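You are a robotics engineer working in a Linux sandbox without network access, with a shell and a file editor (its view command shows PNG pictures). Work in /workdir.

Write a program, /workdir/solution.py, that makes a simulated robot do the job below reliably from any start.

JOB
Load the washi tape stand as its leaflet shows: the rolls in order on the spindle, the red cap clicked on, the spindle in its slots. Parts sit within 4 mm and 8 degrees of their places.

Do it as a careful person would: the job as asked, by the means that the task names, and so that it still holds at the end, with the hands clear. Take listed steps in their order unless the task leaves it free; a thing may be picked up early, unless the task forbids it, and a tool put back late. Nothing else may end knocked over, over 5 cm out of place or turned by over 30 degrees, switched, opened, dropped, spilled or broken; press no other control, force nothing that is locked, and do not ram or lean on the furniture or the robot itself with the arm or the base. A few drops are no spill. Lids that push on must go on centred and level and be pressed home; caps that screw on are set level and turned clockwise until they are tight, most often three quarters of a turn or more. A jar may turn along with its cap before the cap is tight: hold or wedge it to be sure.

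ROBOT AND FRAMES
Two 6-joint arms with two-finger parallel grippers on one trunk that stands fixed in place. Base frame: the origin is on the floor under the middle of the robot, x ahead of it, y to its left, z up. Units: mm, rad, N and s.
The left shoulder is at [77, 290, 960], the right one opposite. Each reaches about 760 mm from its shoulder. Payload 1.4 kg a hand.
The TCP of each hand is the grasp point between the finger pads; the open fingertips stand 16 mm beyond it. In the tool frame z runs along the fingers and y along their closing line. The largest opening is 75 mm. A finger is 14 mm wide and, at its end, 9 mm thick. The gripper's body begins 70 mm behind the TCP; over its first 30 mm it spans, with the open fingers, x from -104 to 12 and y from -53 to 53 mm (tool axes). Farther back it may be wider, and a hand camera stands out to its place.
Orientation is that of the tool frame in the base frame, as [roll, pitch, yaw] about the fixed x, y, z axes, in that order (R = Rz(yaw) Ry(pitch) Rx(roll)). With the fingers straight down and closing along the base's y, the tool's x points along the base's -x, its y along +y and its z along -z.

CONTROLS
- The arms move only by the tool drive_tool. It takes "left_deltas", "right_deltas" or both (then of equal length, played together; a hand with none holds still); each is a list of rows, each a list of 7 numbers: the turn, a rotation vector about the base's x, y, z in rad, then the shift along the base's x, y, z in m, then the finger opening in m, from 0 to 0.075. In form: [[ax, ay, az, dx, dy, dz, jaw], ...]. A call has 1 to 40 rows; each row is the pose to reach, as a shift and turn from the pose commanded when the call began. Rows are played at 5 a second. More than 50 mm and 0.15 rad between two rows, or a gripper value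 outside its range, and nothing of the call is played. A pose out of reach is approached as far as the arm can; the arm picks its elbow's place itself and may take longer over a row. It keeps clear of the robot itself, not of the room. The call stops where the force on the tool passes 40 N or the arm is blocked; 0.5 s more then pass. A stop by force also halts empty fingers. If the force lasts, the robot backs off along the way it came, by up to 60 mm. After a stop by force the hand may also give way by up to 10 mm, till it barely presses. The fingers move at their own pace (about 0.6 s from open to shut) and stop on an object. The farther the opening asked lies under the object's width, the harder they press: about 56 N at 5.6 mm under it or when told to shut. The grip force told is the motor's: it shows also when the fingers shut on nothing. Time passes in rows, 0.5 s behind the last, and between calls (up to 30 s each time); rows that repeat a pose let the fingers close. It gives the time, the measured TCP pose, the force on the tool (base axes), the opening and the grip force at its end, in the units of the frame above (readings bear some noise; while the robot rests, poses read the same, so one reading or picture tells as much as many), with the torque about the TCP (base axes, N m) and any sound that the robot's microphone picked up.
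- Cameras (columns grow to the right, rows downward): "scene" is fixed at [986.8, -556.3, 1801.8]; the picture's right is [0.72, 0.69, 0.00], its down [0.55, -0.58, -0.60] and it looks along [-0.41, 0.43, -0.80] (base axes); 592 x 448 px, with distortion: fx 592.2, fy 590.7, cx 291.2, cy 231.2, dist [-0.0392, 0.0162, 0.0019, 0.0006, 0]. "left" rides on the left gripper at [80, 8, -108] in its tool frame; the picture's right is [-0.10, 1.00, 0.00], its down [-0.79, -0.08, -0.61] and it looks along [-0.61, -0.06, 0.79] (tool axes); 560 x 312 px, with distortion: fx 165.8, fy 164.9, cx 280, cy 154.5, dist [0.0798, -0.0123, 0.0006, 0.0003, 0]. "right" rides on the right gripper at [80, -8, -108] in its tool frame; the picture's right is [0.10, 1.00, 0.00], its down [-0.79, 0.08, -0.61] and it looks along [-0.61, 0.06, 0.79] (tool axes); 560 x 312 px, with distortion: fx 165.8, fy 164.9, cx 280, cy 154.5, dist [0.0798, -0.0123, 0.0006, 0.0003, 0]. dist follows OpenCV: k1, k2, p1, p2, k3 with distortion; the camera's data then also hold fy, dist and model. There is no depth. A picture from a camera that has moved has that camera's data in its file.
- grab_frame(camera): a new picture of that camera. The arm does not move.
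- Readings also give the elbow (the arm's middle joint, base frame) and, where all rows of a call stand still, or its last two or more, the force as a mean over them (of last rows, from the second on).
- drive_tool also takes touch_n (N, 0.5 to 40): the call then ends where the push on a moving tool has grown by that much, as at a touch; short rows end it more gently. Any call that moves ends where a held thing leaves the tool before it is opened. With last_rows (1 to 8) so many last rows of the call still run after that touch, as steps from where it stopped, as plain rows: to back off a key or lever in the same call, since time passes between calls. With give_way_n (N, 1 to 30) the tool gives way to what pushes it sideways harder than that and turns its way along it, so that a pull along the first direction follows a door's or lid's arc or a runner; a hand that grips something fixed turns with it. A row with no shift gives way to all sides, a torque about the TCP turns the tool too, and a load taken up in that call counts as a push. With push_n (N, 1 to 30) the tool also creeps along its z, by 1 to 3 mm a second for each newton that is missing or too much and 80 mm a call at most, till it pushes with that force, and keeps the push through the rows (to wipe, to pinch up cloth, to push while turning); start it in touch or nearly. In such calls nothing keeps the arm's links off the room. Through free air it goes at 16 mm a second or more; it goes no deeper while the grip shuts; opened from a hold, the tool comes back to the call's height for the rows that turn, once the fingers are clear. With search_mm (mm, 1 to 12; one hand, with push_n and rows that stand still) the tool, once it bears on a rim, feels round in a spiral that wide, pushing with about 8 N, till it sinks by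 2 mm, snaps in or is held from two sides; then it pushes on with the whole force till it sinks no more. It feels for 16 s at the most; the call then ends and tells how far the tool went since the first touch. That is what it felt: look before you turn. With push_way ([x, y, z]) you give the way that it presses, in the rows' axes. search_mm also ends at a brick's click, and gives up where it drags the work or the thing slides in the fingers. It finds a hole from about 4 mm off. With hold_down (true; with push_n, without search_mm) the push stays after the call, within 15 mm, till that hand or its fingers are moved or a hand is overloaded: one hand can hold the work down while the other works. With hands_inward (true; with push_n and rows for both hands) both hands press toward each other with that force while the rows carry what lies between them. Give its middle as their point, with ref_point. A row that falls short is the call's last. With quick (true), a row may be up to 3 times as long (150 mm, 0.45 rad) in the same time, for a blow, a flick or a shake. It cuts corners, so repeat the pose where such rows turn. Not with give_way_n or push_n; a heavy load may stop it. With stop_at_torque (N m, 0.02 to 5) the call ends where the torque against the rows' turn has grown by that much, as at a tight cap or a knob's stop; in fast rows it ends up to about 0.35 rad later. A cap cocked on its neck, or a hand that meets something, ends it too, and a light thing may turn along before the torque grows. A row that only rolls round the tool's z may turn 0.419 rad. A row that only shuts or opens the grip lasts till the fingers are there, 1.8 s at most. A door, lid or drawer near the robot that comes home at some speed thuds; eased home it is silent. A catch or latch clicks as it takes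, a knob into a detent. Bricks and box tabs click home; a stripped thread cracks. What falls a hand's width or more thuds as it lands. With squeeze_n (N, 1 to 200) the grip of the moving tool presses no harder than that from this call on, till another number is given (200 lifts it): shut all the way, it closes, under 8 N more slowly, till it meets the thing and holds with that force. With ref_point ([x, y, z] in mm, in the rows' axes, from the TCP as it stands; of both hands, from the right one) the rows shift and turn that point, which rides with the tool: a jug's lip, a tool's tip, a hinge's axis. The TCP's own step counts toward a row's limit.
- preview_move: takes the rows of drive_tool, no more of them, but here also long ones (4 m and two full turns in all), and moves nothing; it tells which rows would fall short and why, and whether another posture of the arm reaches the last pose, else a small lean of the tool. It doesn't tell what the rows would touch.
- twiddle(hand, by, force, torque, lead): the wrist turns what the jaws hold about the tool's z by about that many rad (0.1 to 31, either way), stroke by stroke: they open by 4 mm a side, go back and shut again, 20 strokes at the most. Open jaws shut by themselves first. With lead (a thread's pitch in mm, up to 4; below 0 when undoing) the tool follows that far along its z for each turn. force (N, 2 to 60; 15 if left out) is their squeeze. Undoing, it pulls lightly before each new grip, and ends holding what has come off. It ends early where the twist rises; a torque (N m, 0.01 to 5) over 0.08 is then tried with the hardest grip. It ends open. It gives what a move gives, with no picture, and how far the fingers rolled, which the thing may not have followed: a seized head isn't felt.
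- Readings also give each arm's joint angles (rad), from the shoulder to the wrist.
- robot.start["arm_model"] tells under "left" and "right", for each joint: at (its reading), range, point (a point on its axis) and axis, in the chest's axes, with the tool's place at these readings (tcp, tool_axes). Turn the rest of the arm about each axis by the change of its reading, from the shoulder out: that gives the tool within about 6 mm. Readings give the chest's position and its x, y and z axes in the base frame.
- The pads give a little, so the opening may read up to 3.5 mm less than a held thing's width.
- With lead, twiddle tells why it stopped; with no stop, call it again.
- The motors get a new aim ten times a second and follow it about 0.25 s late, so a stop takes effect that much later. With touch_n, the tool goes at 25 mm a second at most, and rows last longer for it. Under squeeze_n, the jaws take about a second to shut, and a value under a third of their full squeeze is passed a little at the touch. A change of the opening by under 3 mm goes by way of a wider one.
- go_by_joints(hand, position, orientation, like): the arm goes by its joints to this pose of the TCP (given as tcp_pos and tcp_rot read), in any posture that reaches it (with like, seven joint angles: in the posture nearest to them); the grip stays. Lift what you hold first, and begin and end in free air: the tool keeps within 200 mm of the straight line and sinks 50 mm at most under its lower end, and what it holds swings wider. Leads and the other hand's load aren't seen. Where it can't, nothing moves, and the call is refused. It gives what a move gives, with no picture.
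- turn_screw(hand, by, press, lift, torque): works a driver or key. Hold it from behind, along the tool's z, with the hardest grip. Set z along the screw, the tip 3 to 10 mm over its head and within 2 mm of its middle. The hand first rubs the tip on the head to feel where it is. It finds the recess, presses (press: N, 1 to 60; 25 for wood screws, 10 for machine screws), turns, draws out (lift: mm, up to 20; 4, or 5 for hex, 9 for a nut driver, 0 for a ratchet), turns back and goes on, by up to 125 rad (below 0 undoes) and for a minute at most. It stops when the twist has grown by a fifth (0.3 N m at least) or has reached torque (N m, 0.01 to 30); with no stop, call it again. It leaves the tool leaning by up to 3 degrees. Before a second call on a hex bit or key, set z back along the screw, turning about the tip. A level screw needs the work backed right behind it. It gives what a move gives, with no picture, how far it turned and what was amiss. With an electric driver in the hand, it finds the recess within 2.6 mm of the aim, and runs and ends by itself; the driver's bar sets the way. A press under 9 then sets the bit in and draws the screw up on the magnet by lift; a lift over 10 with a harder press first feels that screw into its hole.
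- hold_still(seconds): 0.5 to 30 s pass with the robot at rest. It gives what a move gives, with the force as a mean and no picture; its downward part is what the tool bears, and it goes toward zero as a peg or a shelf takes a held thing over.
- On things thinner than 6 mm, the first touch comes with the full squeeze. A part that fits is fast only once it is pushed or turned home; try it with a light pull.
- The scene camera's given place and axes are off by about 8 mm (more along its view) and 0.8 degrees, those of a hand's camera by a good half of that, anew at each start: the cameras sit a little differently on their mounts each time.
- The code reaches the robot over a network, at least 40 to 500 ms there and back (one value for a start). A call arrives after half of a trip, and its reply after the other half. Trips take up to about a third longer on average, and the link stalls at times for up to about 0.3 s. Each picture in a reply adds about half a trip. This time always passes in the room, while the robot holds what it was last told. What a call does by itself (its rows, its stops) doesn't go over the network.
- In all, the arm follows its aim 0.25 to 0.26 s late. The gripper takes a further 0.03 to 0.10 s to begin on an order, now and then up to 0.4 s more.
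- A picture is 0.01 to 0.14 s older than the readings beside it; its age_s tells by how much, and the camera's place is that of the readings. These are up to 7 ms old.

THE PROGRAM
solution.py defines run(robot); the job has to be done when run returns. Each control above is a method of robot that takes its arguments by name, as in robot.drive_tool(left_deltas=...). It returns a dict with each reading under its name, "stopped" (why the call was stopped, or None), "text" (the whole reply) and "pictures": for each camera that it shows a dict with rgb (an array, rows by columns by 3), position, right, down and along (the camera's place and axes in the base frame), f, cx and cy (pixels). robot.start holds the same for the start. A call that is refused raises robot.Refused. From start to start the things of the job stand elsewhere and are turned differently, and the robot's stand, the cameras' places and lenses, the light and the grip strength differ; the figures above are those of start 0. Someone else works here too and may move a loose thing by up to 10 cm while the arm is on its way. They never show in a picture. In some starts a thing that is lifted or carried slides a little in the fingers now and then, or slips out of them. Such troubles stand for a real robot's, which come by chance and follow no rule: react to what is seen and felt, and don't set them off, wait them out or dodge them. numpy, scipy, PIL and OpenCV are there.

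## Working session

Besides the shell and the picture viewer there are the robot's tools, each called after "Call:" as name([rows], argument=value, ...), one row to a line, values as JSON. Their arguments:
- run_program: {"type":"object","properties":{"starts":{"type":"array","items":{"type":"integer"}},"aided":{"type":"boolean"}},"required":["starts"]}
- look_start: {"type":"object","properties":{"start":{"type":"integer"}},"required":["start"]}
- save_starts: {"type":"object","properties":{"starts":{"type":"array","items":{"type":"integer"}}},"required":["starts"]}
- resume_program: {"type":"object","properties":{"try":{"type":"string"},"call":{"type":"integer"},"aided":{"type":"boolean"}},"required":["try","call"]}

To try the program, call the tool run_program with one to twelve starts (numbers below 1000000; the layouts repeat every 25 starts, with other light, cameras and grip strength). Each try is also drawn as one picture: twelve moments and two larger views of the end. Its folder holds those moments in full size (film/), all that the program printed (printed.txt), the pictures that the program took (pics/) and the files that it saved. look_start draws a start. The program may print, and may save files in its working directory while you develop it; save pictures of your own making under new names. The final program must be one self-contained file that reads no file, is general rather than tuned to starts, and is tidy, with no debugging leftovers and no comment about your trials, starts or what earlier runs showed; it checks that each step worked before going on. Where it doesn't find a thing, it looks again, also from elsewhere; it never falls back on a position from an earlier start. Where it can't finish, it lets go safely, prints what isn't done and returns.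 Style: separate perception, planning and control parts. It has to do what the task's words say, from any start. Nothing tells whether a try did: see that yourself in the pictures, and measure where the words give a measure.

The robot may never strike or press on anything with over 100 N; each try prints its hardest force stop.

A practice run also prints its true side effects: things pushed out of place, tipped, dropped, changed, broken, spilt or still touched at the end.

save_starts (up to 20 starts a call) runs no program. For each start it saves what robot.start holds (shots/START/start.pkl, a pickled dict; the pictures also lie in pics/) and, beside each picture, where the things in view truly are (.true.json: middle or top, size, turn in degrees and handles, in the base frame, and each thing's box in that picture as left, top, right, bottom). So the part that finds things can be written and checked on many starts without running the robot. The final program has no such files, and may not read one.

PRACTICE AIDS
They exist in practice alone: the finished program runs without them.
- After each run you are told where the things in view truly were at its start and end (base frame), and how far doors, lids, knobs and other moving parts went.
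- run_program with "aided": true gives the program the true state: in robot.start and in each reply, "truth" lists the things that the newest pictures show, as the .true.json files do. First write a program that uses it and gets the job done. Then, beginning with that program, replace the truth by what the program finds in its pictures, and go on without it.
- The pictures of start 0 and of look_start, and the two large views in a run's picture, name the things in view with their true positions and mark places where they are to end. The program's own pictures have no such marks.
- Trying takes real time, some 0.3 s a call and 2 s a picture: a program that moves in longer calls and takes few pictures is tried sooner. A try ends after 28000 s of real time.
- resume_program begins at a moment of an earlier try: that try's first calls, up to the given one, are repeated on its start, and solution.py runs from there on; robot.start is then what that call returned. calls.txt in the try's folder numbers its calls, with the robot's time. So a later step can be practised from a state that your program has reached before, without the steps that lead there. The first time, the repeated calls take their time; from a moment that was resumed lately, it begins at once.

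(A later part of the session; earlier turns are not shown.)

```bash
cd /workdir; cat src/00_geometry.py src/10_models.py
```

```text
"""Load the washi tape stand: four rolls and the cap on the spindle, the spindle in the slots.

Parts of this file: geometry, perception, planning, control, the job.
Lengths are in mm and angles in rad. A pose is a 4 x 4 matrix; a twist is a shift
followed by a rotation vector, both in the axes of the pose that it changes.
"""
import itertools

import cv2
import numpy as np
from scipy.spatial import ConvexHull
from scipy.spatial.transform import Rotation

# ======================================================================================
# Geometry
# ======================================================================================

X, Y, UP = np.eye(3)
TABLE_Z = 730.0
DEG = np.pi / 180


def unit(v):
    return v / np.maximum(np.linalg.norm(v, axis=-1, keepdims=True), 1e-12)


def skew(v):
    return np.array([[0, -v[2], v[1]], [v[2], 0, -v[0]], [-v[1], v[0], 0]])


def turn(rotvec):
    return cv2.Rodrigues(np.array(rotvec, float))[0]


def turns(axis, angles):
    """A stack of rotations about one axis."""
    cross, angles = skew(axis), np.asarray(angles, float)[..., None, None]
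    return np.eye(3) + np.sin(angles) * cross + (1 - np.cos(angles)) * cross @ cross


def rotvec_of(rotation):
    flat = Rotation.from_matrix(rotation.reshape(-1, 3, 3)).as_rotvec()
    return flat.reshape(rotation.shape[:-1])


def rigid(position=(0, 0, 0), rotation=np.eye(3)):
    stack = np.broadcast_shapes(np.shape(position)[:-1], np.shape(rotation)[:-2])
    pose = np.zeros(stack + (4, 4))
    pose[..., :3, :3], pose[..., :3, 3], pose[..., 3, 3] = rotation, position, 1
    return pose


def inverse(pose):
    back = pose[..., :3, :3].swapaxes(-1, -2)
    return rigid(-(back @ pose[..., :3, 3:])[..., 0], back)


def carry(pose, points):
    """A point, or a list of points, moved by a pose or by each of a stack of poses."""
    points = np.asarray(points, float)
    origin = pose[..., :3, 3] if points.ndim == 1 else pose[..., None, :3, 3]
    return points @ pose[..., :3, :3].swapaxes(-1, -2) + origin


def nudge(pose, twist):
    return pose @ rigid(twist[:3], turn(twist[3:]))


def twist_between(a, b):
    step = inverse(a) @ b
    return np.r_[step[:3, 3], rotvec_of(step[:3, :3])]


def adjoint(pose):
    rotation = pose[:3, :3]
    return np.block([[rotation, skew(pose[:3, 3]) @ rotation], [np.zeros((3, 3)), rotation]])


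def shifted(pose, shift):
    return rigid(pose[..., :3, 3] + shift, pose[..., :3, :3])


def on_table(x, y, yaw=0.0):
    return rigid((x, y, TABLE_Z), turn(yaw * UP))


def swing(a, b):
    """The smallest rotation that takes direction a to direction b."""
    axis = np.cross(a, b)
    if np.linalg.norm(axis) < 1e-9:
        axis = 1e-9 * np.cross(a, np.eye(3)[np.abs(a).argmin()])
    return turn(unit(axis) * np.arctan2(np.linalg.norm(axis), a @ b))


def angle_between(a, b):
    return np.arccos(np.clip(unit(a) @ unit(b), -1, 1))


def box_corners(xs, ys, zs):
    return np.array(list(itertools.product(xs, ys, zs)), float)


def ring(radius, z, count):
    angles = np.arange(count) * 2 * np.pi / count
    return np.column_stack([radius * np.cos(angles), radius * np.sin(angles), np.full(count, z)])


class Convex:
    """The convex hull of some corners."""

    def __init__(self, corners):
        self.corners = np.array(corners, float)
        self.hull = ConvexHull(self.corners)
        planes = self.hull.equations
        self.planes = planes[np.unique(planes.round(4), axis=0, return_index=True)[1]]

    def crossing(self, origin, rays):
        """How far along each ray it enters and leaves; it misses where that is out of order."""
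        slope = self.planes[:, :3] @ rays.T
        slope[np.abs(slope) < 1e-9] = 1e-9
        reach = -(self.planes[:, :3] @ origin + self.planes[:, 3])[:, None] / slope
        return (np.where(slope < 0, reach, 0).max(axis=0),
                np.where(slope > 0, reach, np.inf).min(axis=0))

    def distance(self, points):
        """A lower bound of each point's distance; negative inside."""
        return (points @ self.planes[:, :3].T + self.planes[:, 3]).max(axis=-1)

    def skin(self, spacing):
        """Points that cover the surface."""
        points = []
        for triangle in self.corners[self.hull.simplices]:
            n = int(np.ceil(np.linalg.norm(triangle - triangle[[1, 2, 0]], axis=1).max() / spacing))
            shares = [(i, j, n - i - j) for i in range(n + 1) for j in range(n + 1 - i)]
            points.append(np.array(shares) @ triangle / n)
        points = np.vstack([self.corners] + points)
        keep = np.unique((points / (0.8 * spacing)).round(), axis=0, return_index=True)[1]
        return points[np.union1d(keep, np.arange(len(self.corners)))]


class Shape:
    """Convex pieces, each with an optional cut-out, and the edges that can form an outline."""

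    def __init__(self, pieces, lines=(), barrels=(), hollow=False):
        self.pieces = pieces
        self.barrels = barrels
        self.hollow = hollow
        self.corners = np.vstack([solid.corners for solid, _ in pieces])
        self.middle = (self.corners.min(axis=0) + self.corners.max(axis=0)) / 2
        self.radius = np.linalg.norm(self.corners - self.middle, axis=1).max()
        self.lines = [self._sample(line) for line in lines]

    @staticmethod
    def _sample(line, spacing=2.5):
        """Points along a polyline, and the piece of line that each stands for."""
        points, steps = [], []
        for a, b in zip(line[:-1], line[1:]):
            n = max(1, round(np.linalg.norm(b - a) / spacing))
            points.append(a + (np.arange(n)[:, None] + 0.5) / n * (b - a))
            steps.append(np.tile((b - a) / n, (n, 1)))
        return np.vstack(points), np.vstack(steps)

    def edges(self, eye):
        """The sampled edges, with the flanks of round parts as they are seen from eye."""
        samples = list(self.lines)
        for radius, low, high in self.barrels:
            opening = np.arccos(min(1.0, radius / max(np.hypot(eye[0], eye[1]), 1e-6)))
            for angle in np.arctan2(eye[1], eye[0]) + np.array([-opening, opening]):
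                x, y = radius * np.cos(angle), radius * np.sin(angle)
                samples.append(self._sample(np.array([[x, y, low], [x, y, high]])))
        return np.vstack([s[0] for s in samples]), np.vstack([s[1] for s in samples])

    def trace(self, origin, rays):
        """The depth along each ray, and whether it meets the shape's own colour there."""
        depth = np.full(len(rays), np.inf)
        coloured = np.zeros(len(rays), bool)
        for solid, cut in self.pieces:
            near, far = solid.crossing(origin, rays)
            through = np.zeros(len(rays), bool)
            if cut is not None:
                cut_near, cut_far = cut.crossing(origin, rays)
                through = (cut_near <= near) & (near < cut_far)
                near = np.where(through, cut_far, near)
            first = (near < far) & (near < depth)
            depth[first] = near[first]
            coloured[first] = ~(through & self.hollow)[first]
        return depth, coloured

    def distance(self, points):
        return np.min([solid.distance(points) for solid, _ in self.pieces], axis=0)


def closed(points):
    return np.vstack([points, points[:1]])


def turned_shape(steps, bore=None):
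    """A round part about its z axis, from steps of (radius, low, high, chamfer at the top)."""
    pieces, lines, barrels = [], [], []
    cut = None
    if bore:
        top = steps[-1][2]
        cut = Convex(np.vstack([ring(bore, -1, 24), ring(bore, top + 1, 24)]))
        lines += [closed(ring(bore, z, 40)) for z in (0, top)]
    for radius, low, high, chamfer in steps:
        rims = [(radius, low), (radius, high - chamfer)]
        if chamfer:
            rims.append((radius - chamfer, high))
        pieces.append((Convex(np.vstack([ring(r, z, 24) for r, z in rims])), cut))
        lines += [closed(ring(r, z, 48)) for r, z in rims]
        barrels.append((radius, low, high - chamfer))
    return Shape(pieces, lines, barrels, hollow=bool(bore))


def solid_shape(*corner_sets):
    return Shape([(Convex(corners), None) for corners in corner_sets])


# ======================================================================================
# Models: the kit and the robot
# ======================================================================================

LEAFLET_ORDER = ("yellow", "teal", "pink", "blue")
ROLL_RADIUS = {"yellow": 23.75, "teal": 25.75, "pink": 22.85, "blue": 24.9}
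ROLL_HEIGHT = {"yellow": 14.8, "teal": 24.8, "pink": 14.8, "blue": 19.7}
CORE_RADIUS = 17.15
JOURNAL_RADIUS, FLANGE_RADIUS, PEG_RADIUS = 14.0, 20.0, 6.8
FLANGE_TOP, BARREL_TOP, PEG_TOP = 17.0, 94.5, 107.0
CAP_FLANGE, CAP_HEIGHT = 3.5, 17.5
LOADED_LENGTH = BARREL_TOP + CAP_HEIGHT
SLOT_RADIUS, SLOT_CENTRE, STAND_TOP = 15.0, 46.0, 61.8


def stand_shape():
    """A base and two slotted uprights; the slots' axis is the x axis."""
    length, width, base = 57.6, 39.9, 14.0
    rim = np.array([(length, width), (-length, width), (-length, -width), (length, -width)])
    pieces = [(Convex(box_corners((-length, length), (-width, width), (0, base))), None)]
    lines = [closed(np.column_stack([rim, np.full(4, z)])) for z in (0, base)]
    lines += [np.array([(x, y, 0), (x, y, base)]) for x, y in rim]
    slot = [(SLOT_RADIUS * np.cos(a), SLOT_CENTRE - SLOT_RADIUS * np.sin(a))
            for a in np.linspace(0, np.pi, 13)]
    horn = [(32, base), (24, STAND_TOP), (19, STAND_TOP), (SLOT_RADIUS, 57)]
    face = horn + slot + [(-y, z) for y, z in horn[::-1]]
    notch = slot + [(y, STAND_TOP + 1) for y in (-SLOT_RADIUS, SLOT_RADIUS)]

    def slab(profile, xs):
        return np.array([(x, y, z) for x in xs for y, z in profile], float)

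    for side in (-1, 1):
        xs = (45.0 * side, 54.7 * side)
        pieces.append((Convex(slab(face, xs)), Convex(slab(notch, (44 * side, 56 * side)))))
        lines += [slab(face, [x]) for x in xs] + [slab([face[i]], xs) for i in (1, -2)]
    return Shape(pieces, lines)


SHAPES = {
    "stand": stand_shape(),
    "spindle": turned_shape([(JOURNAL_RADIUS, 0, 14, 0), (FLANGE_RADIUS, 14, FLANGE_TOP, 0),
                             (JOURNAL_RADIUS, FLANGE_TOP, BARREL_TOP, 2),
                             (PEG_RADIUS, BARREL_TOP, PEG_TOP, 1.7)]),
    "cap": turned_shape([(FLANGE_RADIUS - 0.2, 0, CAP_FLANGE, 0),
                         (JOURNAL_RADIUS - 0.1, CAP_FLANGE, CAP_HEIGHT, 0)]),
    **{name: turned_shape([(ROLL_RADIUS[name], 0, ROLL_HEIGHT[name], 0)], bore=CORE_RADIUS)
       for name in LEAFLET_ORDER},
}


def seat_height(name):
    """Where a part's underside belongs on the spindle."""
    if name == "cap":
        return BARREL_TOP
    return FLANGE_TOP + sum(ROLL_HEIGHT[n] + 0.2 for n in LEAFLET_ORDER[:LEAFLET_ORDER.index(name)])


def on_side(height, sag):
    return rigid(height * UP, turn((np.pi / 2 + sag * DEG) * Y))


# How each part can rest on the table, the usual way first, and at how many headings to try it.
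RESTS = {
    "stand": [(np.eye(4), np.arange(0, 180, 20))],
    "spindle": [(np.eye(4), [0]), (on_side(21.3, 4.5), np.arange(0, 360, 20))],
    "cap": [(np.eye(4), [0]), (rigid(CAP_HEIGHT * UP, turn(np.pi * X)), [0]),
            (on_side(19.7, 23), np.arange(0, 360, 30))],
    **{name: [(np.eye(4), [0]), (on_side(ROLL_RADIUS[name], 0), np.arange(0, 180, 20))]
       for name in LEAFLET_ORDER},
}

HANDS = ("left", "right")
FULL_OPENING = 75.0
FINGER_SECTIONS = np.array([
    # z, x from, x to, y inside, y outside
    [16, -5.1, 5.3, 0.0, 2.5],
    [9, -11.0, 6.4, -0.2, 3.1],
    [0, -18.8, 6.2, -0.1, 4.7],
    [-15, -32.4, 7.4, 0.8, 6.8],
    [-35, -50.1, 7.1, 2.0, 15.6],
    [-52, -72.2, 7.5, 3.6, 22.2],
])


def other_hand(hand):
    return HANDS[1 - HANDS.index(hand)]


def finger_sections(side, opening):
    return [box_corners((x0, x1), side * (opening / 2 + np.array([y0, y1])), (z,))
            for z, x0, x1, y0, y1 in FINGER_SECTIONS]


def finger_shape(side, opening):
    sections = finger_sections(side, opening)
    pieces = [(Convex(np.vstack(pair)), None) for pair in zip(sections, sections[1:])]
    ridges = [np.array([section[i] for section in sections[:5]]) for i in range(4)]
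    return Shape(pieces, ridges + [closed(sections[0][[0, 1, 3, 2]])])


def finger_bulk(side, opening):
    """What a finger can touch with: its blade, its tip and its carriage."""
    sections = finger_sections(side, opening)
    ys = side * (opening / 2 + np.array([0, 9, 22]))
    return [np.vstack(sections[:4] + [box_corners((-7, 7), ys[:2], (16, -15))]),
            np.vstack(sections[3:]), box_corners((-92, 8), ys[::2], (-54, -68))]


PALM = box_corners((-104, 12), (-53, 53), (-64, -100))
WRIST = np.vstack([ring(36, z, 10) for z in (-100, -200)]) + (-44, 0, 0)
CAMERA_HOUSING = box_corners((-13, 13), (-13, 13), (-24, 1))
CAMERA_ROD = box_corners((-10, 80), (-12, 12), (-112, -130))
LINK_RADIUS = 48.0


def limb(a, b, radius):
    """Corners of a prism round a link from a to b."""
    along = unit(b - a)
    rim = ring(radius, 0, 6) @ swing(UP, along).T
    return np.vstack([rim + a - 0.7 * radius * along, rim + b + 0.7 * radius * along])


def pose_from_reading(reply, hand):
    rotation = Rotation.from_euler("xyz", reply[hand + "_tcp_rot"]).as_matrix()
    return rigid(reply[hand + "_tcp_pos"], rotation)


class Chain:
    """The kinematics of one arm, from the robot's arm model. Works on stacks of postures."""

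    def __init__(self, start, hand):
        model = start["arm_model"][hand]
        chest = rigid(start["chest position"], np.array(start["chest axes"]).T)
        limits = np.array(model["range"])
        moving = limits[:, 1] > limits[:, 0]
        self.low, self.high = limits[moving].T
        self.rest = np.array(model["at"])[moving]
        self.points = carry(chest, np.array(model["point"])[moving])
        self.axes = unit(np.array(model["axis"])[moving] @ chest[:3, :3].T)
        axes = Rotation.from_matrix(np.array(model["tool_axes"]).T).as_matrix()
        self.rest_tool = chest @ rigid(model["tcp"], axes)
        self.base = self.points[0]

    def layout(self, joints):
        """The tool's pose, and a point on each joint's axis with that axis."""
        change = np.asarray(joints) - self.rest
        motion = np.tile(np.eye(4), change.shape[:-1] + (1, 1))
        points, axes = [], []
        for i, (point, axis) in enumerate(zip(self.points, self.axes)):
            points.append(carry(motion, point))
            axes.append(motion[..., :3, :3] @ axis)
            rotation = turns(axis, change[..., i])
            motion = motion @ rigid(point - rotation @ point, rotation)
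        return motion @ self.rest_tool, np.stack(points, axis=-2), np.stack(axes, axis=-2)

    def tool(self, joints):
        return self.layout(joints)[0]

    def tool_and_jacobian(self, joints):
        """The tool's pose, and its shift and turn in base axes for each joint's turn."""
        tool, points, axes = self.layout(joints)
        shifts = np.cross(axes, tool[..., None, :3, 3] - points)
        return tool, np.concatenate([shifts, axes], axis=-1).swapaxes(-1, -2)

    def facing(self, positions):
        """An elbow-up posture, hand down, that faces each position."""
        sight, rest = positions - self.base, self.points[3] - self.base
        heading = np.arctan2(sight[..., 1], sight[..., 0]) - np.arctan2(rest[1], rest[0])
        joints = np.tile([0, 0.6, 1.5, 0.6, np.pi / 2, 0], heading.shape + (1,))
        joints[..., 0] = self.rest[0] + heading * self.axes[0, 2]
        return joints

    def solve(self, poses, seed=None, margin=0.0):
        """The postures that come nearest to these poses, and whether they reach them."""
        if seed is None:
            seed = self.facing(poses[..., :3, 3] - 150 * poses[..., :3, 2])
        joints = np.array(np.broadcast_to(seed, poses.shape[:-2] + (6,)))
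        scale = np.array([1, 1, 1, 200, 200, 200])
        for _ in range(24):
            tool, jacobian = self.tool_and_jacobian(joints)
            twist = rotvec_of(poses[..., :3, :3] @ tool[..., :3, :3].swapaxes(-1, -2))
            miss = np.concatenate([poses[..., :3, 3] - tool[..., :3, 3], twist], axis=-1) * scale
            size = np.linalg.norm(miss, axis=-1)
            if size.max() < 0.005:
                break
            jacobian = jacobian * scale[:, None]
            across = jacobian.swapaxes(-1, -2)
            damping = (1 + 20 * size)[..., None, None] * np.eye(6)
            step = np.linalg.solve(across @ jacobian + damping, across @ miss[..., None])[..., 0]
            step /= np.maximum(1, np.abs(step).max(axis=-1, keepdims=True) / 0.5)
            joints = np.clip(joints + step, self.low + margin, self.high - margin)
        return joints, size < 0.2
```

```bash
cd /workdir; cat src/20_vision.py
```

```text
# ======================================================================================
# Perception: what one picture tells about one thing
# ======================================================================================

class Colour:
    """A colour as hue and saturation in the plane of (log R/G, log G/B), grey at its origin."""

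    def __init__(self, hue, saturation, spread, shade=0.0):
        self.hue, self.saturation, self.spread = hue * DEG, saturation, spread * DEG
        red, blue = saturation * np.cos(self.hue), -saturation * np.sin(self.hue)
        rgb = np.exp([red, 0.0, blue])
        self.weights = (unit(rgb - rgb.mean()) + shade / np.sqrt(3)).astype(np.float32)

    def likeness(self, picture, window):
        """For each pixel, from 0 to 1, how well it fits the colour."""
        off = (picture.hue[window] - self.hue + np.pi) % (2 * np.pi) - np.pi
        strength = np.clip((picture.saturation[window] / self.saturation - 0.25) / 0.35, 0, 1)
        return (strength / (1 + (off / self.spread) ** 4)).astype(np.float32)

    def contrast(self, picture):
        """A one-channel picture in which a thing of this colour is brighter than its ground."""
        return picture.rgb @ self.weights


class Black:
    """The colour of the fingers."""

    def likeness(self, picture, window):
        return np.clip((85 - picture.rgb[window].max(axis=2)) / 30, 0, 1)

    def contrast(self, picture):
        return -picture.rgb.mean(axis=2)


COLOURS = {
    "stand": Colour(34, 0.30, 15, shade=-0.3), "spindle": Colour(58, 0.34, 10),
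    "cap": Colour(6, 0.85, 11), "yellow": Colour(81, 0.68, 10), "teal": Colour(178, 0.78, 22),
    "pink": Colour(-24, 0.35, 16), "blue": Colour(-113, 0.50, 20),
}
WHOLE = (slice(None), slice(None))


class Picture:
    """A white-balanced picture with its lens."""

    _ray_maps = {}

    def __init__(self, data):
        rgb = np.asarray(data["rgb"], np.float32)
        self.height, self.width = rgb.shape[:2]
        self.focal = np.array([data["f"], data.get("fy", data["f"])])
        self.centre = np.array([data["cx"], data["cy"]])
        self.dist = np.array(data.get("dist", np.zeros(5)), float)
        axes = np.column_stack([data["right"], data["down"], data["along"]])
        self.given_pose = rigid(data["position"], Rotation.from_matrix(axes).as_matrix())

        lit = rgb[rgb.max(axis=2) >= np.percentile(rgb.max(axis=2), 40)] + 4
        self.rgb = rgb / np.median(lit / lit[:, 1:2], axis=0) * (120 / np.median(lit[:, 1]))
        self.rgb = self.rgb.astype(np.float32)
        logs = np.log(cv2.GaussianBlur(self.rgb, (0, 0), 0.6) + 5)
        red, yellow = logs[..., 0] - logs[..., 1], logs[..., 1] - logs[..., 2]
        self.hue, self.saturation = np.arctan2(yellow, red), np.hypot(red, yellow)
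        self.rays = self._ray_map()

    def _ray_map(self):
        key = (self.width, self.height, *self.focal, *self.centre, *self.dist)
        if key not in self._ray_maps:
            pixels = np.dstack(np.meshgrid(np.arange(self.width), np.arange(self.height)))
            flat = (pixels - self.centre) / self.focal
            goal = flat.copy()
            for _ in range(20):
                flat += 0.8 * (goal - self._distort(flat))
            self._ray_maps[key] = unit(np.dstack([flat, np.ones(flat.shape[:2])]))
        return self._ray_maps[key]

    def _distort(self, flat):
        k1, k2, p1, p2, k3 = self.dist
        x, y = flat[..., 0], flat[..., 1]
        r = np.minimum(x * x + y * y, 4.0)
        gain = 1 + r * (k1 + r * (k2 + r * k3))
        return np.stack([x * gain + 2 * p1 * x * y + p2 * (r + 2 * x * x),
                         y * gain + 2 * p2 * x * y + p1 * (r + 2 * y * y)], axis=-1)

    def project(self, points):
        """Pixels of points in the camera's axes; those behind it land far outside."""
        flat = points[..., :2] / np.maximum(points[..., 2:], 1e-3)
        return self._distort(np.clip(flat, -5, 5)) * self.focal + self.centre

    def project_slope(self, points):
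        """How the pixels move with the points: n x 2 x 3."""
        pixels = self.project(points)
        return np.stack([(self.project(points + 0.01 * axis) - pixels) / 0.01
                         for axis in np.eye(3)], axis=-1)

    def contains(self, pixels, border=0):
        size = np.array([self.width, self.height])
        return np.all((pixels >= border) & (pixels <= size - 1 - border), axis=-1)

    def window(self, shape, pose, border=0):
        """The part of the picture that a shape at this pose can cover, as two slices."""
        corners = carry(pose, shape.corners)
        size = np.array([self.width, self.height])
        if corners[:, 2].max() < 5:
            return slice(0, 0), slice(0, 0)
        pixels = self.project(corners)
        low = np.clip(np.floor(pixels.min(axis=0)) - border - 2, 0, size).astype(int)
        high = np.clip(np.ceil(pixels.max(axis=0)) + border + 3, 0, size).astype(int)
        return slice(low[1], high[1]), slice(low[0], high[0])

    def render(self, shape, pose, window):
        """The depth and the coloured pixels of a shape within a window."""
        rays = self.rays[window]
        depth, coloured = shape.trace(inverse(pose)[:3, 3], rays.reshape(-1, 3) @ pose[:3, :3])
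        return depth.reshape(rays.shape[:2]), coloured.reshape(rays.shape[:2])

    def cover(self, solids, window):
        """A depth picture of some (shape, pose) pairs, filled in within a window."""
        depth = np.full((self.height, self.width), np.inf)
        for shape, pose in solids:
            part = tuple(slice(max(a.start, b.start), min(a.stop, b.stop))
                         for a, b in zip(window, self.window(shape, pose)))
            if depth[part].size:
                depth[part] = np.minimum(depth[part], self.render(shape, pose, part)[0])
        return depth


def sample(image, pixels):
    pixels = np.atleast_2d(pixels).astype(np.float32)
    if pixels.ndim == 2:
        return sample(image, pixels[:, None])[:, 0]
    return cv2.remap(image, pixels[..., 0], pixels[..., 1], cv2.INTER_CUBIC,
                     borderMode=cv2.BORDER_REPLICATE)


def outline(picture, shape, pose, cover):
    """The visible border of a shape's colour: points in the shape's axes, their pixels,
    outward normals in the picture, lengths in pixels, and slopes of pixel by point.
    cover is the depth picture of everything else."""
    eye = inverse(pose)[:3, 3]
    points, steps = shape.edges(eye)
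    seen = carry(pose, points)
    pixels = picture.project(seen)
    keep = picture.contains(pixels, 3) & (seen[:, 2] > 10)
    points, steps, seen, pixels = points[keep], steps[keep], seen[keep], pixels[keep]
    slopes = picture.project_slope(seen) @ pose[:3, :3]
    along = np.einsum("nij,nj->ni", slopes, steps)
    normals = unit(np.column_stack([along[:, 1], -along[:, 0]]))

    sight = points - eye
    distance = np.linalg.norm(sight, axis=1)
    across = unit(np.cross(sight, steps))
    across *= np.sign(np.einsum("ni,nij,nj->n", normals, slopes, across))[:, None]
    depth_a, colour_a = shape.trace(eye, unit(sight + 0.15 * across))
    depth_b, colour_b = shape.trace(eye, unit(sight - 0.45 * across))
    depth_c, colour_c = shape.trace(eye, unit(sight - 0.15 * across))
    depth_d, colour_d = shape.trace(eye, unit(sight + 0.45 * across))
    forward = colour_b & ~colour_a & (np.minimum(depth_a, depth_b) > distance - 6)
    backward = colour_d & ~colour_c & (np.minimum(depth_c, depth_d) > distance - 6)
    normals[backward] *= -1
    keep = forward ^ backward
    for offset in (-2, 0, 2):
        column, row = (pixels + offset * normals).round().astype(int).T
        keep &= cover[row, column] > distance - 3
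    lengths = np.linalg.norm(along, axis=1)
    return points[keep], pixels[keep], normals[keep], lengths[keep], slopes[keep]


def find_edges(contrast, pixels, normals, reach):
    """How far along each normal the contrast falls off, and how steeply."""
    offsets = np.arange(-reach - 1, reach + 1.01, 0.25)
    probes = pixels[:, None] + offsets[None, :, None] * normals[:, None]
    beside = normals[:, None, ::-1] * (0.8, -0.8)
    profile = sum(sample(contrast, probes + side * beside) for side in (-1, 0, 1)) / 3
    fall, offsets = (profile[:, :-6] - profile[:, 6:]) / 1.5, offsets[3:-3]
    peaks = (fall[:, 1:-1] >= fall[:, :-2]) & (fall[:, 1:-1] > fall[:, 2:])
    merit = peaks * fall[:, 1:-1] * np.exp(-(offsets[1:-1] / reach) ** 2)
    rows, best = np.arange(len(pixels)), merit.argmax(axis=1) + 1
    before, peak, after = (fall[rows, best + i] for i in (-1, 0, 1))
    between = 0.5 * (before - after) / np.minimum(before - 2 * peak + after, -1e-6)
    found = merit.max(axis=1) > 0
    return np.where(found, offsets[best] + 0.25 * between, 0), np.where(found, peak, 0)


class Match:
    """A shape fitted to a picture, starting from a pose in the camera's axes and its covariance.

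    pose is the result. information and gradient tell what the edges say about a twist from it.
    in_view is the share of the shape that nothing known hides; quality runs from 0 to 1."""

    def __init__(self, picture, shape, colour, pose, covariance, solids):
        self.picture, self.shape, self.colour = picture, shape, colour
        self.expected, self.covariance, self.pose = pose, covariance, pose
        self.in_view = self.quality = self.pixels = 0.0
        self.information, self.gradient = np.zeros((6, 6)), np.zeros(6)
        middle = carry(pose, shape.middle)
        self.distance = np.linalg.norm(middle)
        if middle[2] < 0.3 * self.distance:
            return
        self.gate = int(min(60, 3 + 3.5 * np.sqrt(np.linalg.eigvalsh(self._pixel_spread()[1])[-1])))
        self.cover = picture.cover(solids, picture.window(shape, pose, self.gate + 8))
        self._judge_colour()

    def _pixel_spread(self):
        """How the shape's middle moves in the picture with a twist, and its covariance there."""
        middle = carry(self.pose, self.shape.middle)
        slope = self.picture.project_slope(middle[None])[0] @ self.pose[:3, :3]
        slope = np.hstack([slope, -slope @ skew(self.shape.middle)])
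        return slope, slope @ self.covariance @ slope.T + np.eye(2)

    def _judge_colour(self):
        """How much more of the colour there is inside the outline than round it."""
        window = self.picture.window(self.shape, self.pose, 6)
        if not self.cover[window].size:
            self.in_view = self.pixels = 0.0
            return 0.0
        depth, coloured = self.picture.render(self.shape, self.pose, window)
        inside = coloured & (self.cover[window] > depth - 2)
        self.pixels = inside.sum()
        framed = self.picture.contains(self.picture.project(carry(self.pose, self.shape.corners)))
        self.in_view = framed.mean() * self.pixels / max(1, coloured.sum())
        if self.pixels < 12:
            return 0.0
        away = cv2.distanceTransform((~coloured).astype(np.uint8), cv2.DIST_L2, 3)
        around = (away > 1.5) & (away < 6) & np.isinf(self.cover[window])
        likeness = self.colour.likeness(self.picture, window)
        return likeness[inside].mean() - likeness[around].sum() / (around.sum() + 10)

    def slide(self):
        """Move the shape onto the patch of its colour that fits best within the gate."""
        window = self.picture.window(self.shape, self.pose, self.gate)
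        if not self.cover[window].size:
            return 0.0
        depth, coloured = self.picture.render(self.shape, self.pose, window)
        if coloured.sum() < 12:
            return 0.0
        rows, columns = np.nonzero(coloured)
        box = slice(rows.min(), rows.max() + 1), slice(columns.min(), columns.max() + 1)
        front = np.where(coloured, depth, np.median(depth[coloured])) - 2
        evidence = (self.colour.likeness(self.picture, window) - 0.35) * (self.cover[window] > front)
        evidence = np.pad(evidence.astype(np.float32), self.gate)
        evidence = evidence[box[0].start:box[0].stop + 2 * self.gate,
                            box[1].start:box[1].stop + 2 * self.gate]
        scores = cv2.matchTemplate(evidence, coloured[box].astype(np.float32), cv2.TM_CCORR)
        scores /= max(self.pixels, 0.3 * coloured.sum())
        steps = np.arange(-self.gate, self.gate + 1)
        shifts = np.dstack(np.meshgrid(steps, steps))
        tightness = np.linalg.inv(self._pixel_spread()[1])
        scores -= 0.006 * np.einsum("rci,ij,rcj->rc", shifts, tightness, shifts)
        self._shift(shifts.reshape(-1, 2)[scores.argmax()])
        return scores.max()

    def slide_by_edges(self):
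        """Move the shape to where the contrast across its outline is greatest within the gate."""
        _, pixels, normals, _, _ = outline(self.picture, self.shape, self.pose, self.cover)
        contrast = self.colour.contrast(self.picture)
        steps = np.arange(-self.gate, self.gate + 1)
        shifts = np.dstack(np.meshgrid(steps, steps)).reshape(-1, 1, 2)
        fall = (sample(contrast, shifts + pixels - 1.5 * normals)
                - sample(contrast, shifts + pixels + 1.5 * normals))
        self._shift(shifts[np.clip(fall, -40, 40).sum(axis=1).argmax(), 0])

    def _shift(self, shift):
        slope, spread = self._pixel_spread()
        self.pose = nudge(self.pose, self.covariance @ slope.T @ np.linalg.solve(spread, shift))

    def refine(self, reaches=(5, 4, 3, 2, 2)):
        """Fit the outline to the picture's edges."""
        contrast, support = self.colour.contrast(self.picture), 0.0
        for reach in reaches:
            points, pixels, normals, lengths, slopes = outline(
                self.picture, self.shape, self.pose, self.cover)
            if len(points) < 8:
                return self
            offsets, strengths = find_edges(contrast, pixels, normals, reach)
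            sharp = np.clip(strengths / max(np.percentile(strengths, 75), 1e-3), 0, 1) ** 2
            weights = (np.minimum(lengths, 2.5) / 2 * sharp * (strengths > 1.5)
                       / (1 + (4 * offsets / reach) ** 2) ** 2 / 0.4 ** 2)
            support = np.average((strengths > 1.5) & (np.abs(offsets) < 1.0), weights=lengths)
            self._weigh(points, normals, slopes, offsets, weights)
            known = twist_between(self.expected, self.pose)
            gain = self.covariance @ np.linalg.inv(np.eye(6) + self.information @ self.covariance)
            step = gain @ (self.gradient + self.information @ known) - known
            self.pose = nudge(self.pose, step)
            self.gradient = self.gradient - self.information @ step
        self.quality = max(0.0, self._judge_colour()) * support
        return self

    def _weigh(self, points, normals, slopes, offsets, weights):
        """The normal equations, less what a swollen or shifted outline could explain as well."""
        pull = np.einsum("ni,nij->nj", normals, slopes)
        rows = np.column_stack([pull, np.cross(points, pull), np.ones(len(points)), normals])
        swell = np.hypot(0.15, 0.15 * self.picture.focal[0] / self.distance)
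        normal = rows.T @ (rows * weights[:, None])
        normal[6:, 6:] += np.diag(1 / np.array([swell, 0.2, 0.2]) ** 2)
        gradient = rows.T @ (weights * offsets)
        share = normal[:6, 6:] @ np.linalg.inv(normal[6:, 6:])
        self.information = normal[:6, :6] - share @ normal[6:, :6]
        self.gradient = gradient[:6] - share @ gradient[6:]

    def fit(self):
        if self.pixels >= 12:
            self.slide()
            self.refine()
        return self

    def good(self):
        return self.quality > 0.35 and self.in_view > 0.15

    def conspicuous(self):
        """Whether the shape could hardly be overlooked if it were there."""
        return self.in_view > 0.4 and self.pixels > 60
```

```bash
cd /workdir; cat src/30_tracker.py
```

```text
# ======================================================================================
# Perception: where everything is
# ======================================================================================

def spread(shift, tilt, spin=None):
    """A twist's covariance from the standard deviations of its shift and of its turn (degrees)."""
    turning = np.array([tilt, tilt, tilt if spin is None else spin]) * DEG
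    return np.diag(np.r_[np.broadcast_to(shift, 3), turning] ** 2)


def spread_on_table(pose, shift, yaw):
    """The covariance of a thing that rests on the table at about this pose."""
    to_own_axes = adjoint(rigid(rotation=pose[:3, :3].T))
    return to_own_axes @ spread((shift, shift, 0.3), 0.3, yaw) @ to_own_axes.T


def settled(name, pose, rest):
    """The pose in this way of resting on the table that lies nearest to a measured one."""
    heading = (pose[:3, :3] @ rest[:3, :3].T)[:2, 0]
    result = on_table(0, 0, np.arctan2(heading[1], heading[0])) @ rest
    gap = carry(pose, SHAPES[name].middle) - carry(result, SHAPES[name].middle)
    return shifted(result, gap * (1, 1, 0))


class Tracker:
    """A Kalman filter over a tree of frames: the tools, the cameras and the parts.

    The state of a tool is the error of its arm's joint readings. That of any other
    frame is its pose in the frame that it rides on."""

    JOINT_ERROR = np.array([0.02, 0.03, 0.03, 0.04, 0.04, 0.04])
    JOINT_DRIFT = np.array([0.003, 0.004, 0.004, 0.006, 0.006, 0.006])

    def __init__(self, start, chains):
        self.chains = chains
        frames = [*HANDS, *(hand + " camera" for hand in HANDS), "scene camera", *SHAPES]
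        self.slots = {name: slice(6 * i, 6 * i + 6) for i, name in enumerate(frames)}
        self.covariance = np.zeros((6 * len(frames), 6 * len(frames)))
        self.parent, self.local = {}, {}
        self.joints, self.errors, self.openings, self.given_mounts = {}, {}, {}, {}
        for hand in HANDS:
            tool = pose_from_reading(start, hand)
            self.joints[hand] = chains[hand].solve(tool, chains[hand].rest)[0]
            self.errors[hand] = np.zeros(6)
            self.openings[hand] = start[hand + "_gripper_width"]
            self.covariance[self.slots[hand], self.slots[hand]] = np.diag(self.JOINT_ERROR ** 2)
            self.given_mounts[hand] = inverse(tool) @ Picture(start["pictures"][hand]).given_pose
            self.put(hand + " camera", hand, self.given_mounts[hand], spread(5, 0.5))
        self.put("scene camera", None, Picture(start["pictures"]["scene"]).given_pose,
                 spread((12, 12, 20), 1.2))

    # ---- the tree of frames

    def put(self, name, parent, local, covariance):
        """Start a frame anew."""
        slot = self.slots[name]
        self.parent[name], self.local[name] = parent, local
        self.covariance[slot, :] = self.covariance[:, slot] = 0
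        self.covariance[slot, slot] = covariance

    def loosen(self, name, covariance):
        self.covariance[self.slots[name], self.slots[name]] += covariance

    def forget(self, name):
        for frame in self.riders(name):
            del self.parent[frame], self.local[frame]

    def knows(self, name):
        return name in self.local

    def parts(self):
        return [name for name in SHAPES if self.knows(name)]

    def riders(self, name):
        """A part and the parts that ride on it."""
        return [part for part in self.parts() if name in (part, self.parent[part])]

    def holder(self, name):
        """The hand that a part rides on, if any."""
        while name is not None and name not in HANDS:
            name = self.parent[name]
        return name

    def true_joints(self, hand):
        return self.joints[hand] + self.errors[hand]

    def _locate(self, name):
        """A frame's pose in the base frame, and how its twist follows from the state."""
        slope = np.zeros((6, len(self.covariance)))
        if name is None:
            return np.eye(4), slope
        if name in HANDS:
            pose, jacobian = self.chains[name].tool_and_jacobian(self.true_joints(name))
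            slope[:, self.slots[name]] = adjoint(rigid(rotation=pose[:3, :3].T)) @ jacobian
            return pose, slope
        pose, slope = self._locate(self.parent[name])
        slope = adjoint(inverse(self.local[name])) @ slope
        slope[:, self.slots[name]] += np.eye(6)
        return pose @ self.local[name], slope

    def _relate(self, name, frame):
        (pose, slope), (origin, origin_slope) = self._locate(name), self._locate(frame)
        relative = inverse(origin) @ pose
        return relative, slope - adjoint(inverse(relative)) @ origin_slope

    def pose(self, name, frame=None):
        return self._relate(name, frame)[0]

    def doubt(self, name, frame=None):
        """The covariance of a frame's pose as seen from another."""
        slope = self._relate(name, frame)[1]
        return slope @ self.covariance @ slope.T

    # ---- readings

    def arm_moved(self, hand, tool, opening):
        joints = self.chains[hand].solve(tool, self.joints[hand])[0]
        way = np.abs(joints - self.joints[hand]).max()
        self.loosen(hand, np.diag(self.JOINT_DRIFT ** 2) * min(1.5, way / 0.5))
        self.joints[hand], self.openings[hand] = joints, opening

    def measure(self, name, frame, pose, information, gradient=np.zeros(6)):
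        """Take in a measurement of one frame's pose in another."""
        total = np.zeros(len(self.covariance))
        for _ in range(3):
            expected, slope = self._relate(name, frame)
            miss = twist_between(expected, pose) + slope @ total
            across = self.covariance @ slope.T
            gain = across @ np.linalg.inv(np.eye(6) + information @ slope @ across)
            step = gain @ (gradient + information @ miss) - total
            total += step
            for hand in HANDS:
                self.errors[hand] = self.errors[hand] + step[self.slots[hand]]
            for other in self.local:
                self.local[other] = nudge(self.local[other], step[self.slots[other]])
        self.covariance -= gain @ information @ across.T
        self.covariance = (self.covariance + self.covariance.T) / 2

    # ---- pictures

    def robot_solids(self, camera):
        """The arms as (shape, frame) pairs, without the housing of the camera that looks."""
        solids = []
        for hand in HANDS:
            points = self.chains[hand].layout(self.true_joints(hand))[1]
            solids += [(finger_shape(side, self.openings[hand]), hand) for side in (-1, 1)]
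            solids += [(solid_shape(finger_bulk(side, self.openings[hand])[-1]), hand)
                       for side in (-1, 1)]
            solids += [(solid_shape(PALM), hand), (solid_shape(WRIST), hand)]
            if camera != hand + " camera":
                solids += [(solid_shape(CAMERA_ROD), hand),
                           (solid_shape(CAMERA_HOUSING), hand + " camera")]
                solids += [(solid_shape(limb(points[i], points[i + 1], LINK_RADIUS)), None)
                           for i in range(4)]
        return solids

    def calibrate_mount(self, hand, picture):
        """Find how a hand's camera truly sits, from the fingers in its picture."""
        camera = hand + " camera"
        fingers = [finger_shape(side, self.openings[hand]) for side in (-1, 1)]
        shape = Shape(fingers[0].pieces + fingers[1].pieces)
        shape.lines = fingers[0].lines + fingers[1].lines
        match = Match(picture, shape, Black(), self.pose(hand, camera), self.doubt(hand, camera), [])
        match.slide_by_edges()
        match.refine()
        self.measure(hand, camera, match.pose, match.information, match.gradient)
        return match


class View:
    """One picture, tied to the tracker's frames."""

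    def __init__(self, tracker, source, data):
        self.tracker, self.camera, self.picture = tracker, source + " camera", Picture(data)
        self.robot = tracker.robot_solids(self.camera)
        self.matches = {}

    def solids(self, leave_out=()):
        to_camera = inverse(self.tracker.pose(self.camera))
        parts = [(SHAPES[name], name) for name in self.tracker.parts() if name not in leave_out]
        frames = {frame for _, frame in self.robot + parts}
        poses = {frame: to_camera @ self.tracker.pose(frame) for frame in frames}
        return [(shape, poses[frame]) for shape, frame in self.robot + parts]

    def match(self, name):
        return Match(self.picture, SHAPES[name], COLOURS[name], self.tracker.pose(name, self.camera),
                     self.tracker.doubt(name, self.camera), self.solids([name]))

    def follow(self, names):
        """Update the parts that show where they are expected, the clearest first.
        Gives their names."""
        self.matches = {name: self.match(name).fit() for name in names}
        seen = []
        for name in sorted(names, key=lambda n: -self.matches[n].quality * self.matches[n].in_view):
            match = self.matches[name]
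            if seen and not (match.good() and self._agrees(name, match)):
                match = self.matches[name] = self.match(name).fit()
            if match.good() and self._agrees(name, match):
                self.tracker.measure(name, self.camera, match.pose, match.information, match.gradient)
                seen.append(name)
        return seen

    def _agrees(self, name, match):
        miss = twist_between(self.tracker.pose(name, self.camera), match.pose)
        miss += np.linalg.solve(match.information + np.linalg.inv(spread(10, 5)), match.gradient)
        doubt = self.tracker.doubt(name, self.camera)
        return miss @ np.linalg.solve(np.eye(6) + match.information @ doubt,
                                      match.information @ miss) < 30

    def patches(self, name):
        """Where the patches of a part's colour would be if they were that part on the table."""
        shape, camera = SHAPES[name], self.tracker.pose(self.camera)
        mask = (COLOURS[name].likeness(self.picture, WHOLE) > 0.45).astype(np.uint8)
        mask = cv2.morphologyEx(mask, cv2.MORPH_CLOSE, np.ones((3, 3), np.uint8))
        _, _, sizes, middles = cv2.connectedComponentsWithStats(mask)
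        for area, middle in zip(sizes[1:, cv2.CC_STAT_AREA], middles[1:].round().astype(int)):
            ray = camera[:3, :3] @ self.picture.rays[middle[1], middle[0]]
            if ray[2] > -0.15 or area < 12:
                continue
            reach = (TABLE_Z + min(shape.middle[2], 35) - camera[2, 3]) / ray[2]
            place = camera[:3, 3] + reach * ray
            scale = self.picture.focal[0] / (reach * self.picture.rays[middle[1], middle[0], 2])
            share = area / (np.pi * (shape.radius * scale) ** 2)
            if reach > 0 and 0.04 < share < 2 and 150 < place[0] < 900 and abs(place[1]) < 600:
                yield camera[:3, 3], ray

    def search(self, name, tumbled=False):
        """Every sighting of a part on the table, as (quality, pose) pairs."""
        shape, camera = SHAPES[name], self.tracker.pose(self.camera)
        solids, sightings = self.solids(self.tracker.riders(name)), []
        for eye, ray in self.patches(name):
            for rest, headings in RESTS[name][:None if tumbled else 1]:
                trials = []
                for heading in headings:
                    pose = on_table(0, 0, heading * DEG) @ rest
                    middle = carry(pose, shape.middle)
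                    pose = shifted(pose, eye + ray * (middle[2] - eye[2]) / ray[2] - middle)
                    doubt = spread_on_table(pose, 0.2 * shape.radius, 10) + spread(3, 1.5)
                    trials.append(Match(self.picture, shape, COLOURS[name], inverse(camera) @ pose,
                                        doubt, solids))
                trials = [match for match in trials if match.in_view > 0.3]
                scores = [match.slide() for match in trials]
                for index in np.argsort(scores)[::-1][:2]:
                    if scores[index] > 0.2 and trials[index].refine().good():
                        sightings.append((trials[index].quality * min(1, 0.4 + trials[index].in_view),
                                          settled(name, camera @ trials[index].pose, rest)))
        return sightings


class Ground:
    """A map of the table that tells where things other than the kit stand, and how high they may be."""

    CELL, TALLEST = 10.0, 280.0
    ORIGIN = np.array([260.0, -700.0])
    SIZE = (80, 140)

    def __init__(self):
        cells = np.moveaxis(np.indices(self.SIZE), 0, -1) * self.CELL + self.ORIGIN
        self.points = np.dstack([cells, np.full(self.SIZE, TABLE_Z)])
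        self.bare = np.zeros(self.SIZE, int)
        self.taken = np.zeros(self.SIZE, int)
        self.heights = np.zeros(self.SIZE)

    def add(self, view):
        """Mark the cells where a view shows bare table, and those where it shows something else."""
        picture, tracker = view.picture, view.tracker
        seen = carry(inverse(tracker.pose(view.camera)), self.points)
        pixels = picture.project(seen)
        known = np.isfinite(picture.cover(view.solids(), (slice(0, picture.height),
                                                          slice(0, picture.width))))
        known = cv2.dilate(known.astype(np.uint8), np.ones((7, 7), np.uint8))
        clear = picture.contains(pixels, 2) & (seen[..., 2] > 0) & (sample(known, pixels) == 0)
        places = np.array([tracker.pose(name)[:3, 3] for name in tracker.parts()]).reshape(-1, 3)
        nearest = np.linalg.norm(self.points[:, :, None] - places, axis=-1).min(axis=-1, initial=1e3)
        if (clear & (nearest < 70)).sum() < 30:
            return
        light = cv2.GaussianBlur(np.log(picture.rgb.mean(axis=2) + 5), (0, 0), 0.8)
        rough = cv2.morphologyEx(light, cv2.MORPH_GRADIENT, np.ones((3, 3), np.uint8))
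        light -= np.percentile(sample(light, pixels)[clear & (nearest < 70)], 70)
        other = (light > 0.22) | (light < -0.8) | (rough > 0.15)
        other = cv2.morphologyEx(other.astype(np.uint8), cv2.MORPH_CLOSE, np.ones((9, 9), np.uint8))
        other = sample(other, pixels) > 0
        self.bare += clear & ~other
        self.taken += clear & other
        unseen = (self.bare == 0) & (self.points[..., 0] > 450) & (nearest > 90)
        blocked = ((self.taken >= np.maximum(self.bare, 1)) | unseen).astype(np.uint8)
        for operation in (cv2.MORPH_OPEN, cv2.MORPH_CLOSE):
            blocked = cv2.morphologyEx(blocked, operation, np.ones((3, 3), np.uint8))
        inside = self.CELL * cv2.distanceTransform(blocked, cv2.DIST_L2, 5)
        heights = blocked * np.minimum(15 + 2.2 * inside, self.TALLEST)
        self.heights = cv2.dilate(heights.astype(np.float32), np.ones((3, 3), np.uint8))

    def intrusion(self, points):
        """How deep each point may lie in a foreign thing."""
        cells = ((points[..., :2] - self.ORIGIN) / self.CELL).round().astype(int)
        mapped = np.all((cells >= 0) & (cells < self.SIZE), axis=-1)
        cells = np.clip(cells, 0, np.array(self.SIZE) - 1)
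        heights = self.heights[cells[..., 0], cells[..., 1]] * mapped
        return np.maximum(0, TABLE_Z + heights - points[..., 2]) * (heights > 0)


class Senses:
    """Takes pictures and keeps the tracker and the map up to date."""

    def __init__(self, robot, chains):
        self.robot, self.tracker, self.ground = robot, Tracker(robot.start, chains), Ground()
        pictures = robot.start["pictures"]
        for hand in HANDS:
            self.tracker.calibrate_mount(hand, Picture(pictures[hand]))
        self.survey([View(self.tracker, source, pictures[source]) for source in ("scene", *HANDS)])

    def view(self, source):
        return View(self.tracker, source, self.robot.grab_frame(camera=source)["pictures"][source])

    def look(self, *sources):
        """The names of the parts that new pictures show where they are expected."""
        return {name for source in sources for name in self.view(source).follow(self.tracker.parts())}

    def take_stock(self, views):
        """Follow the known parts in some views, drop those that are gone, and search for them."""
        tracker = self.tracker
        seen = {name for view in views for name in view.follow(tracker.parts())}
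        for name in tracker.parts():
            riders = tracker.riders(name) if tracker.knows(name) else []
            if not seen.intersection(riders) and any(view.matches[rider].conspicuous()
                                                     for view in views for rider in riders):
                tracker.forget(name)
        for tumbled in (False, True):
            for name in SHAPES:
                if not tracker.knows(name):
                    self.find(name, views, tumbled)

    def survey(self, views=None):
        views = views or [self.view(source) for source in ("scene", *HANDS)]
        self.take_stock(views)
        for view in views:
            self.ground.add(view)

    def find(self, name, views, tumbled):
        """Search the views for a part on the table. Tells whether it was found."""
        for view in views:
            quality, pose = max(view.search(name, tumbled), key=lambda s: s[0], default=(0, None))
            if quality > 0.65:
                self.tracker.put(name, None, pose, spread_on_table(pose, 30, 10))
                for other in [view] + [v for v in views if v is not view]:
                    other.follow([name])
                return True
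        return False
```

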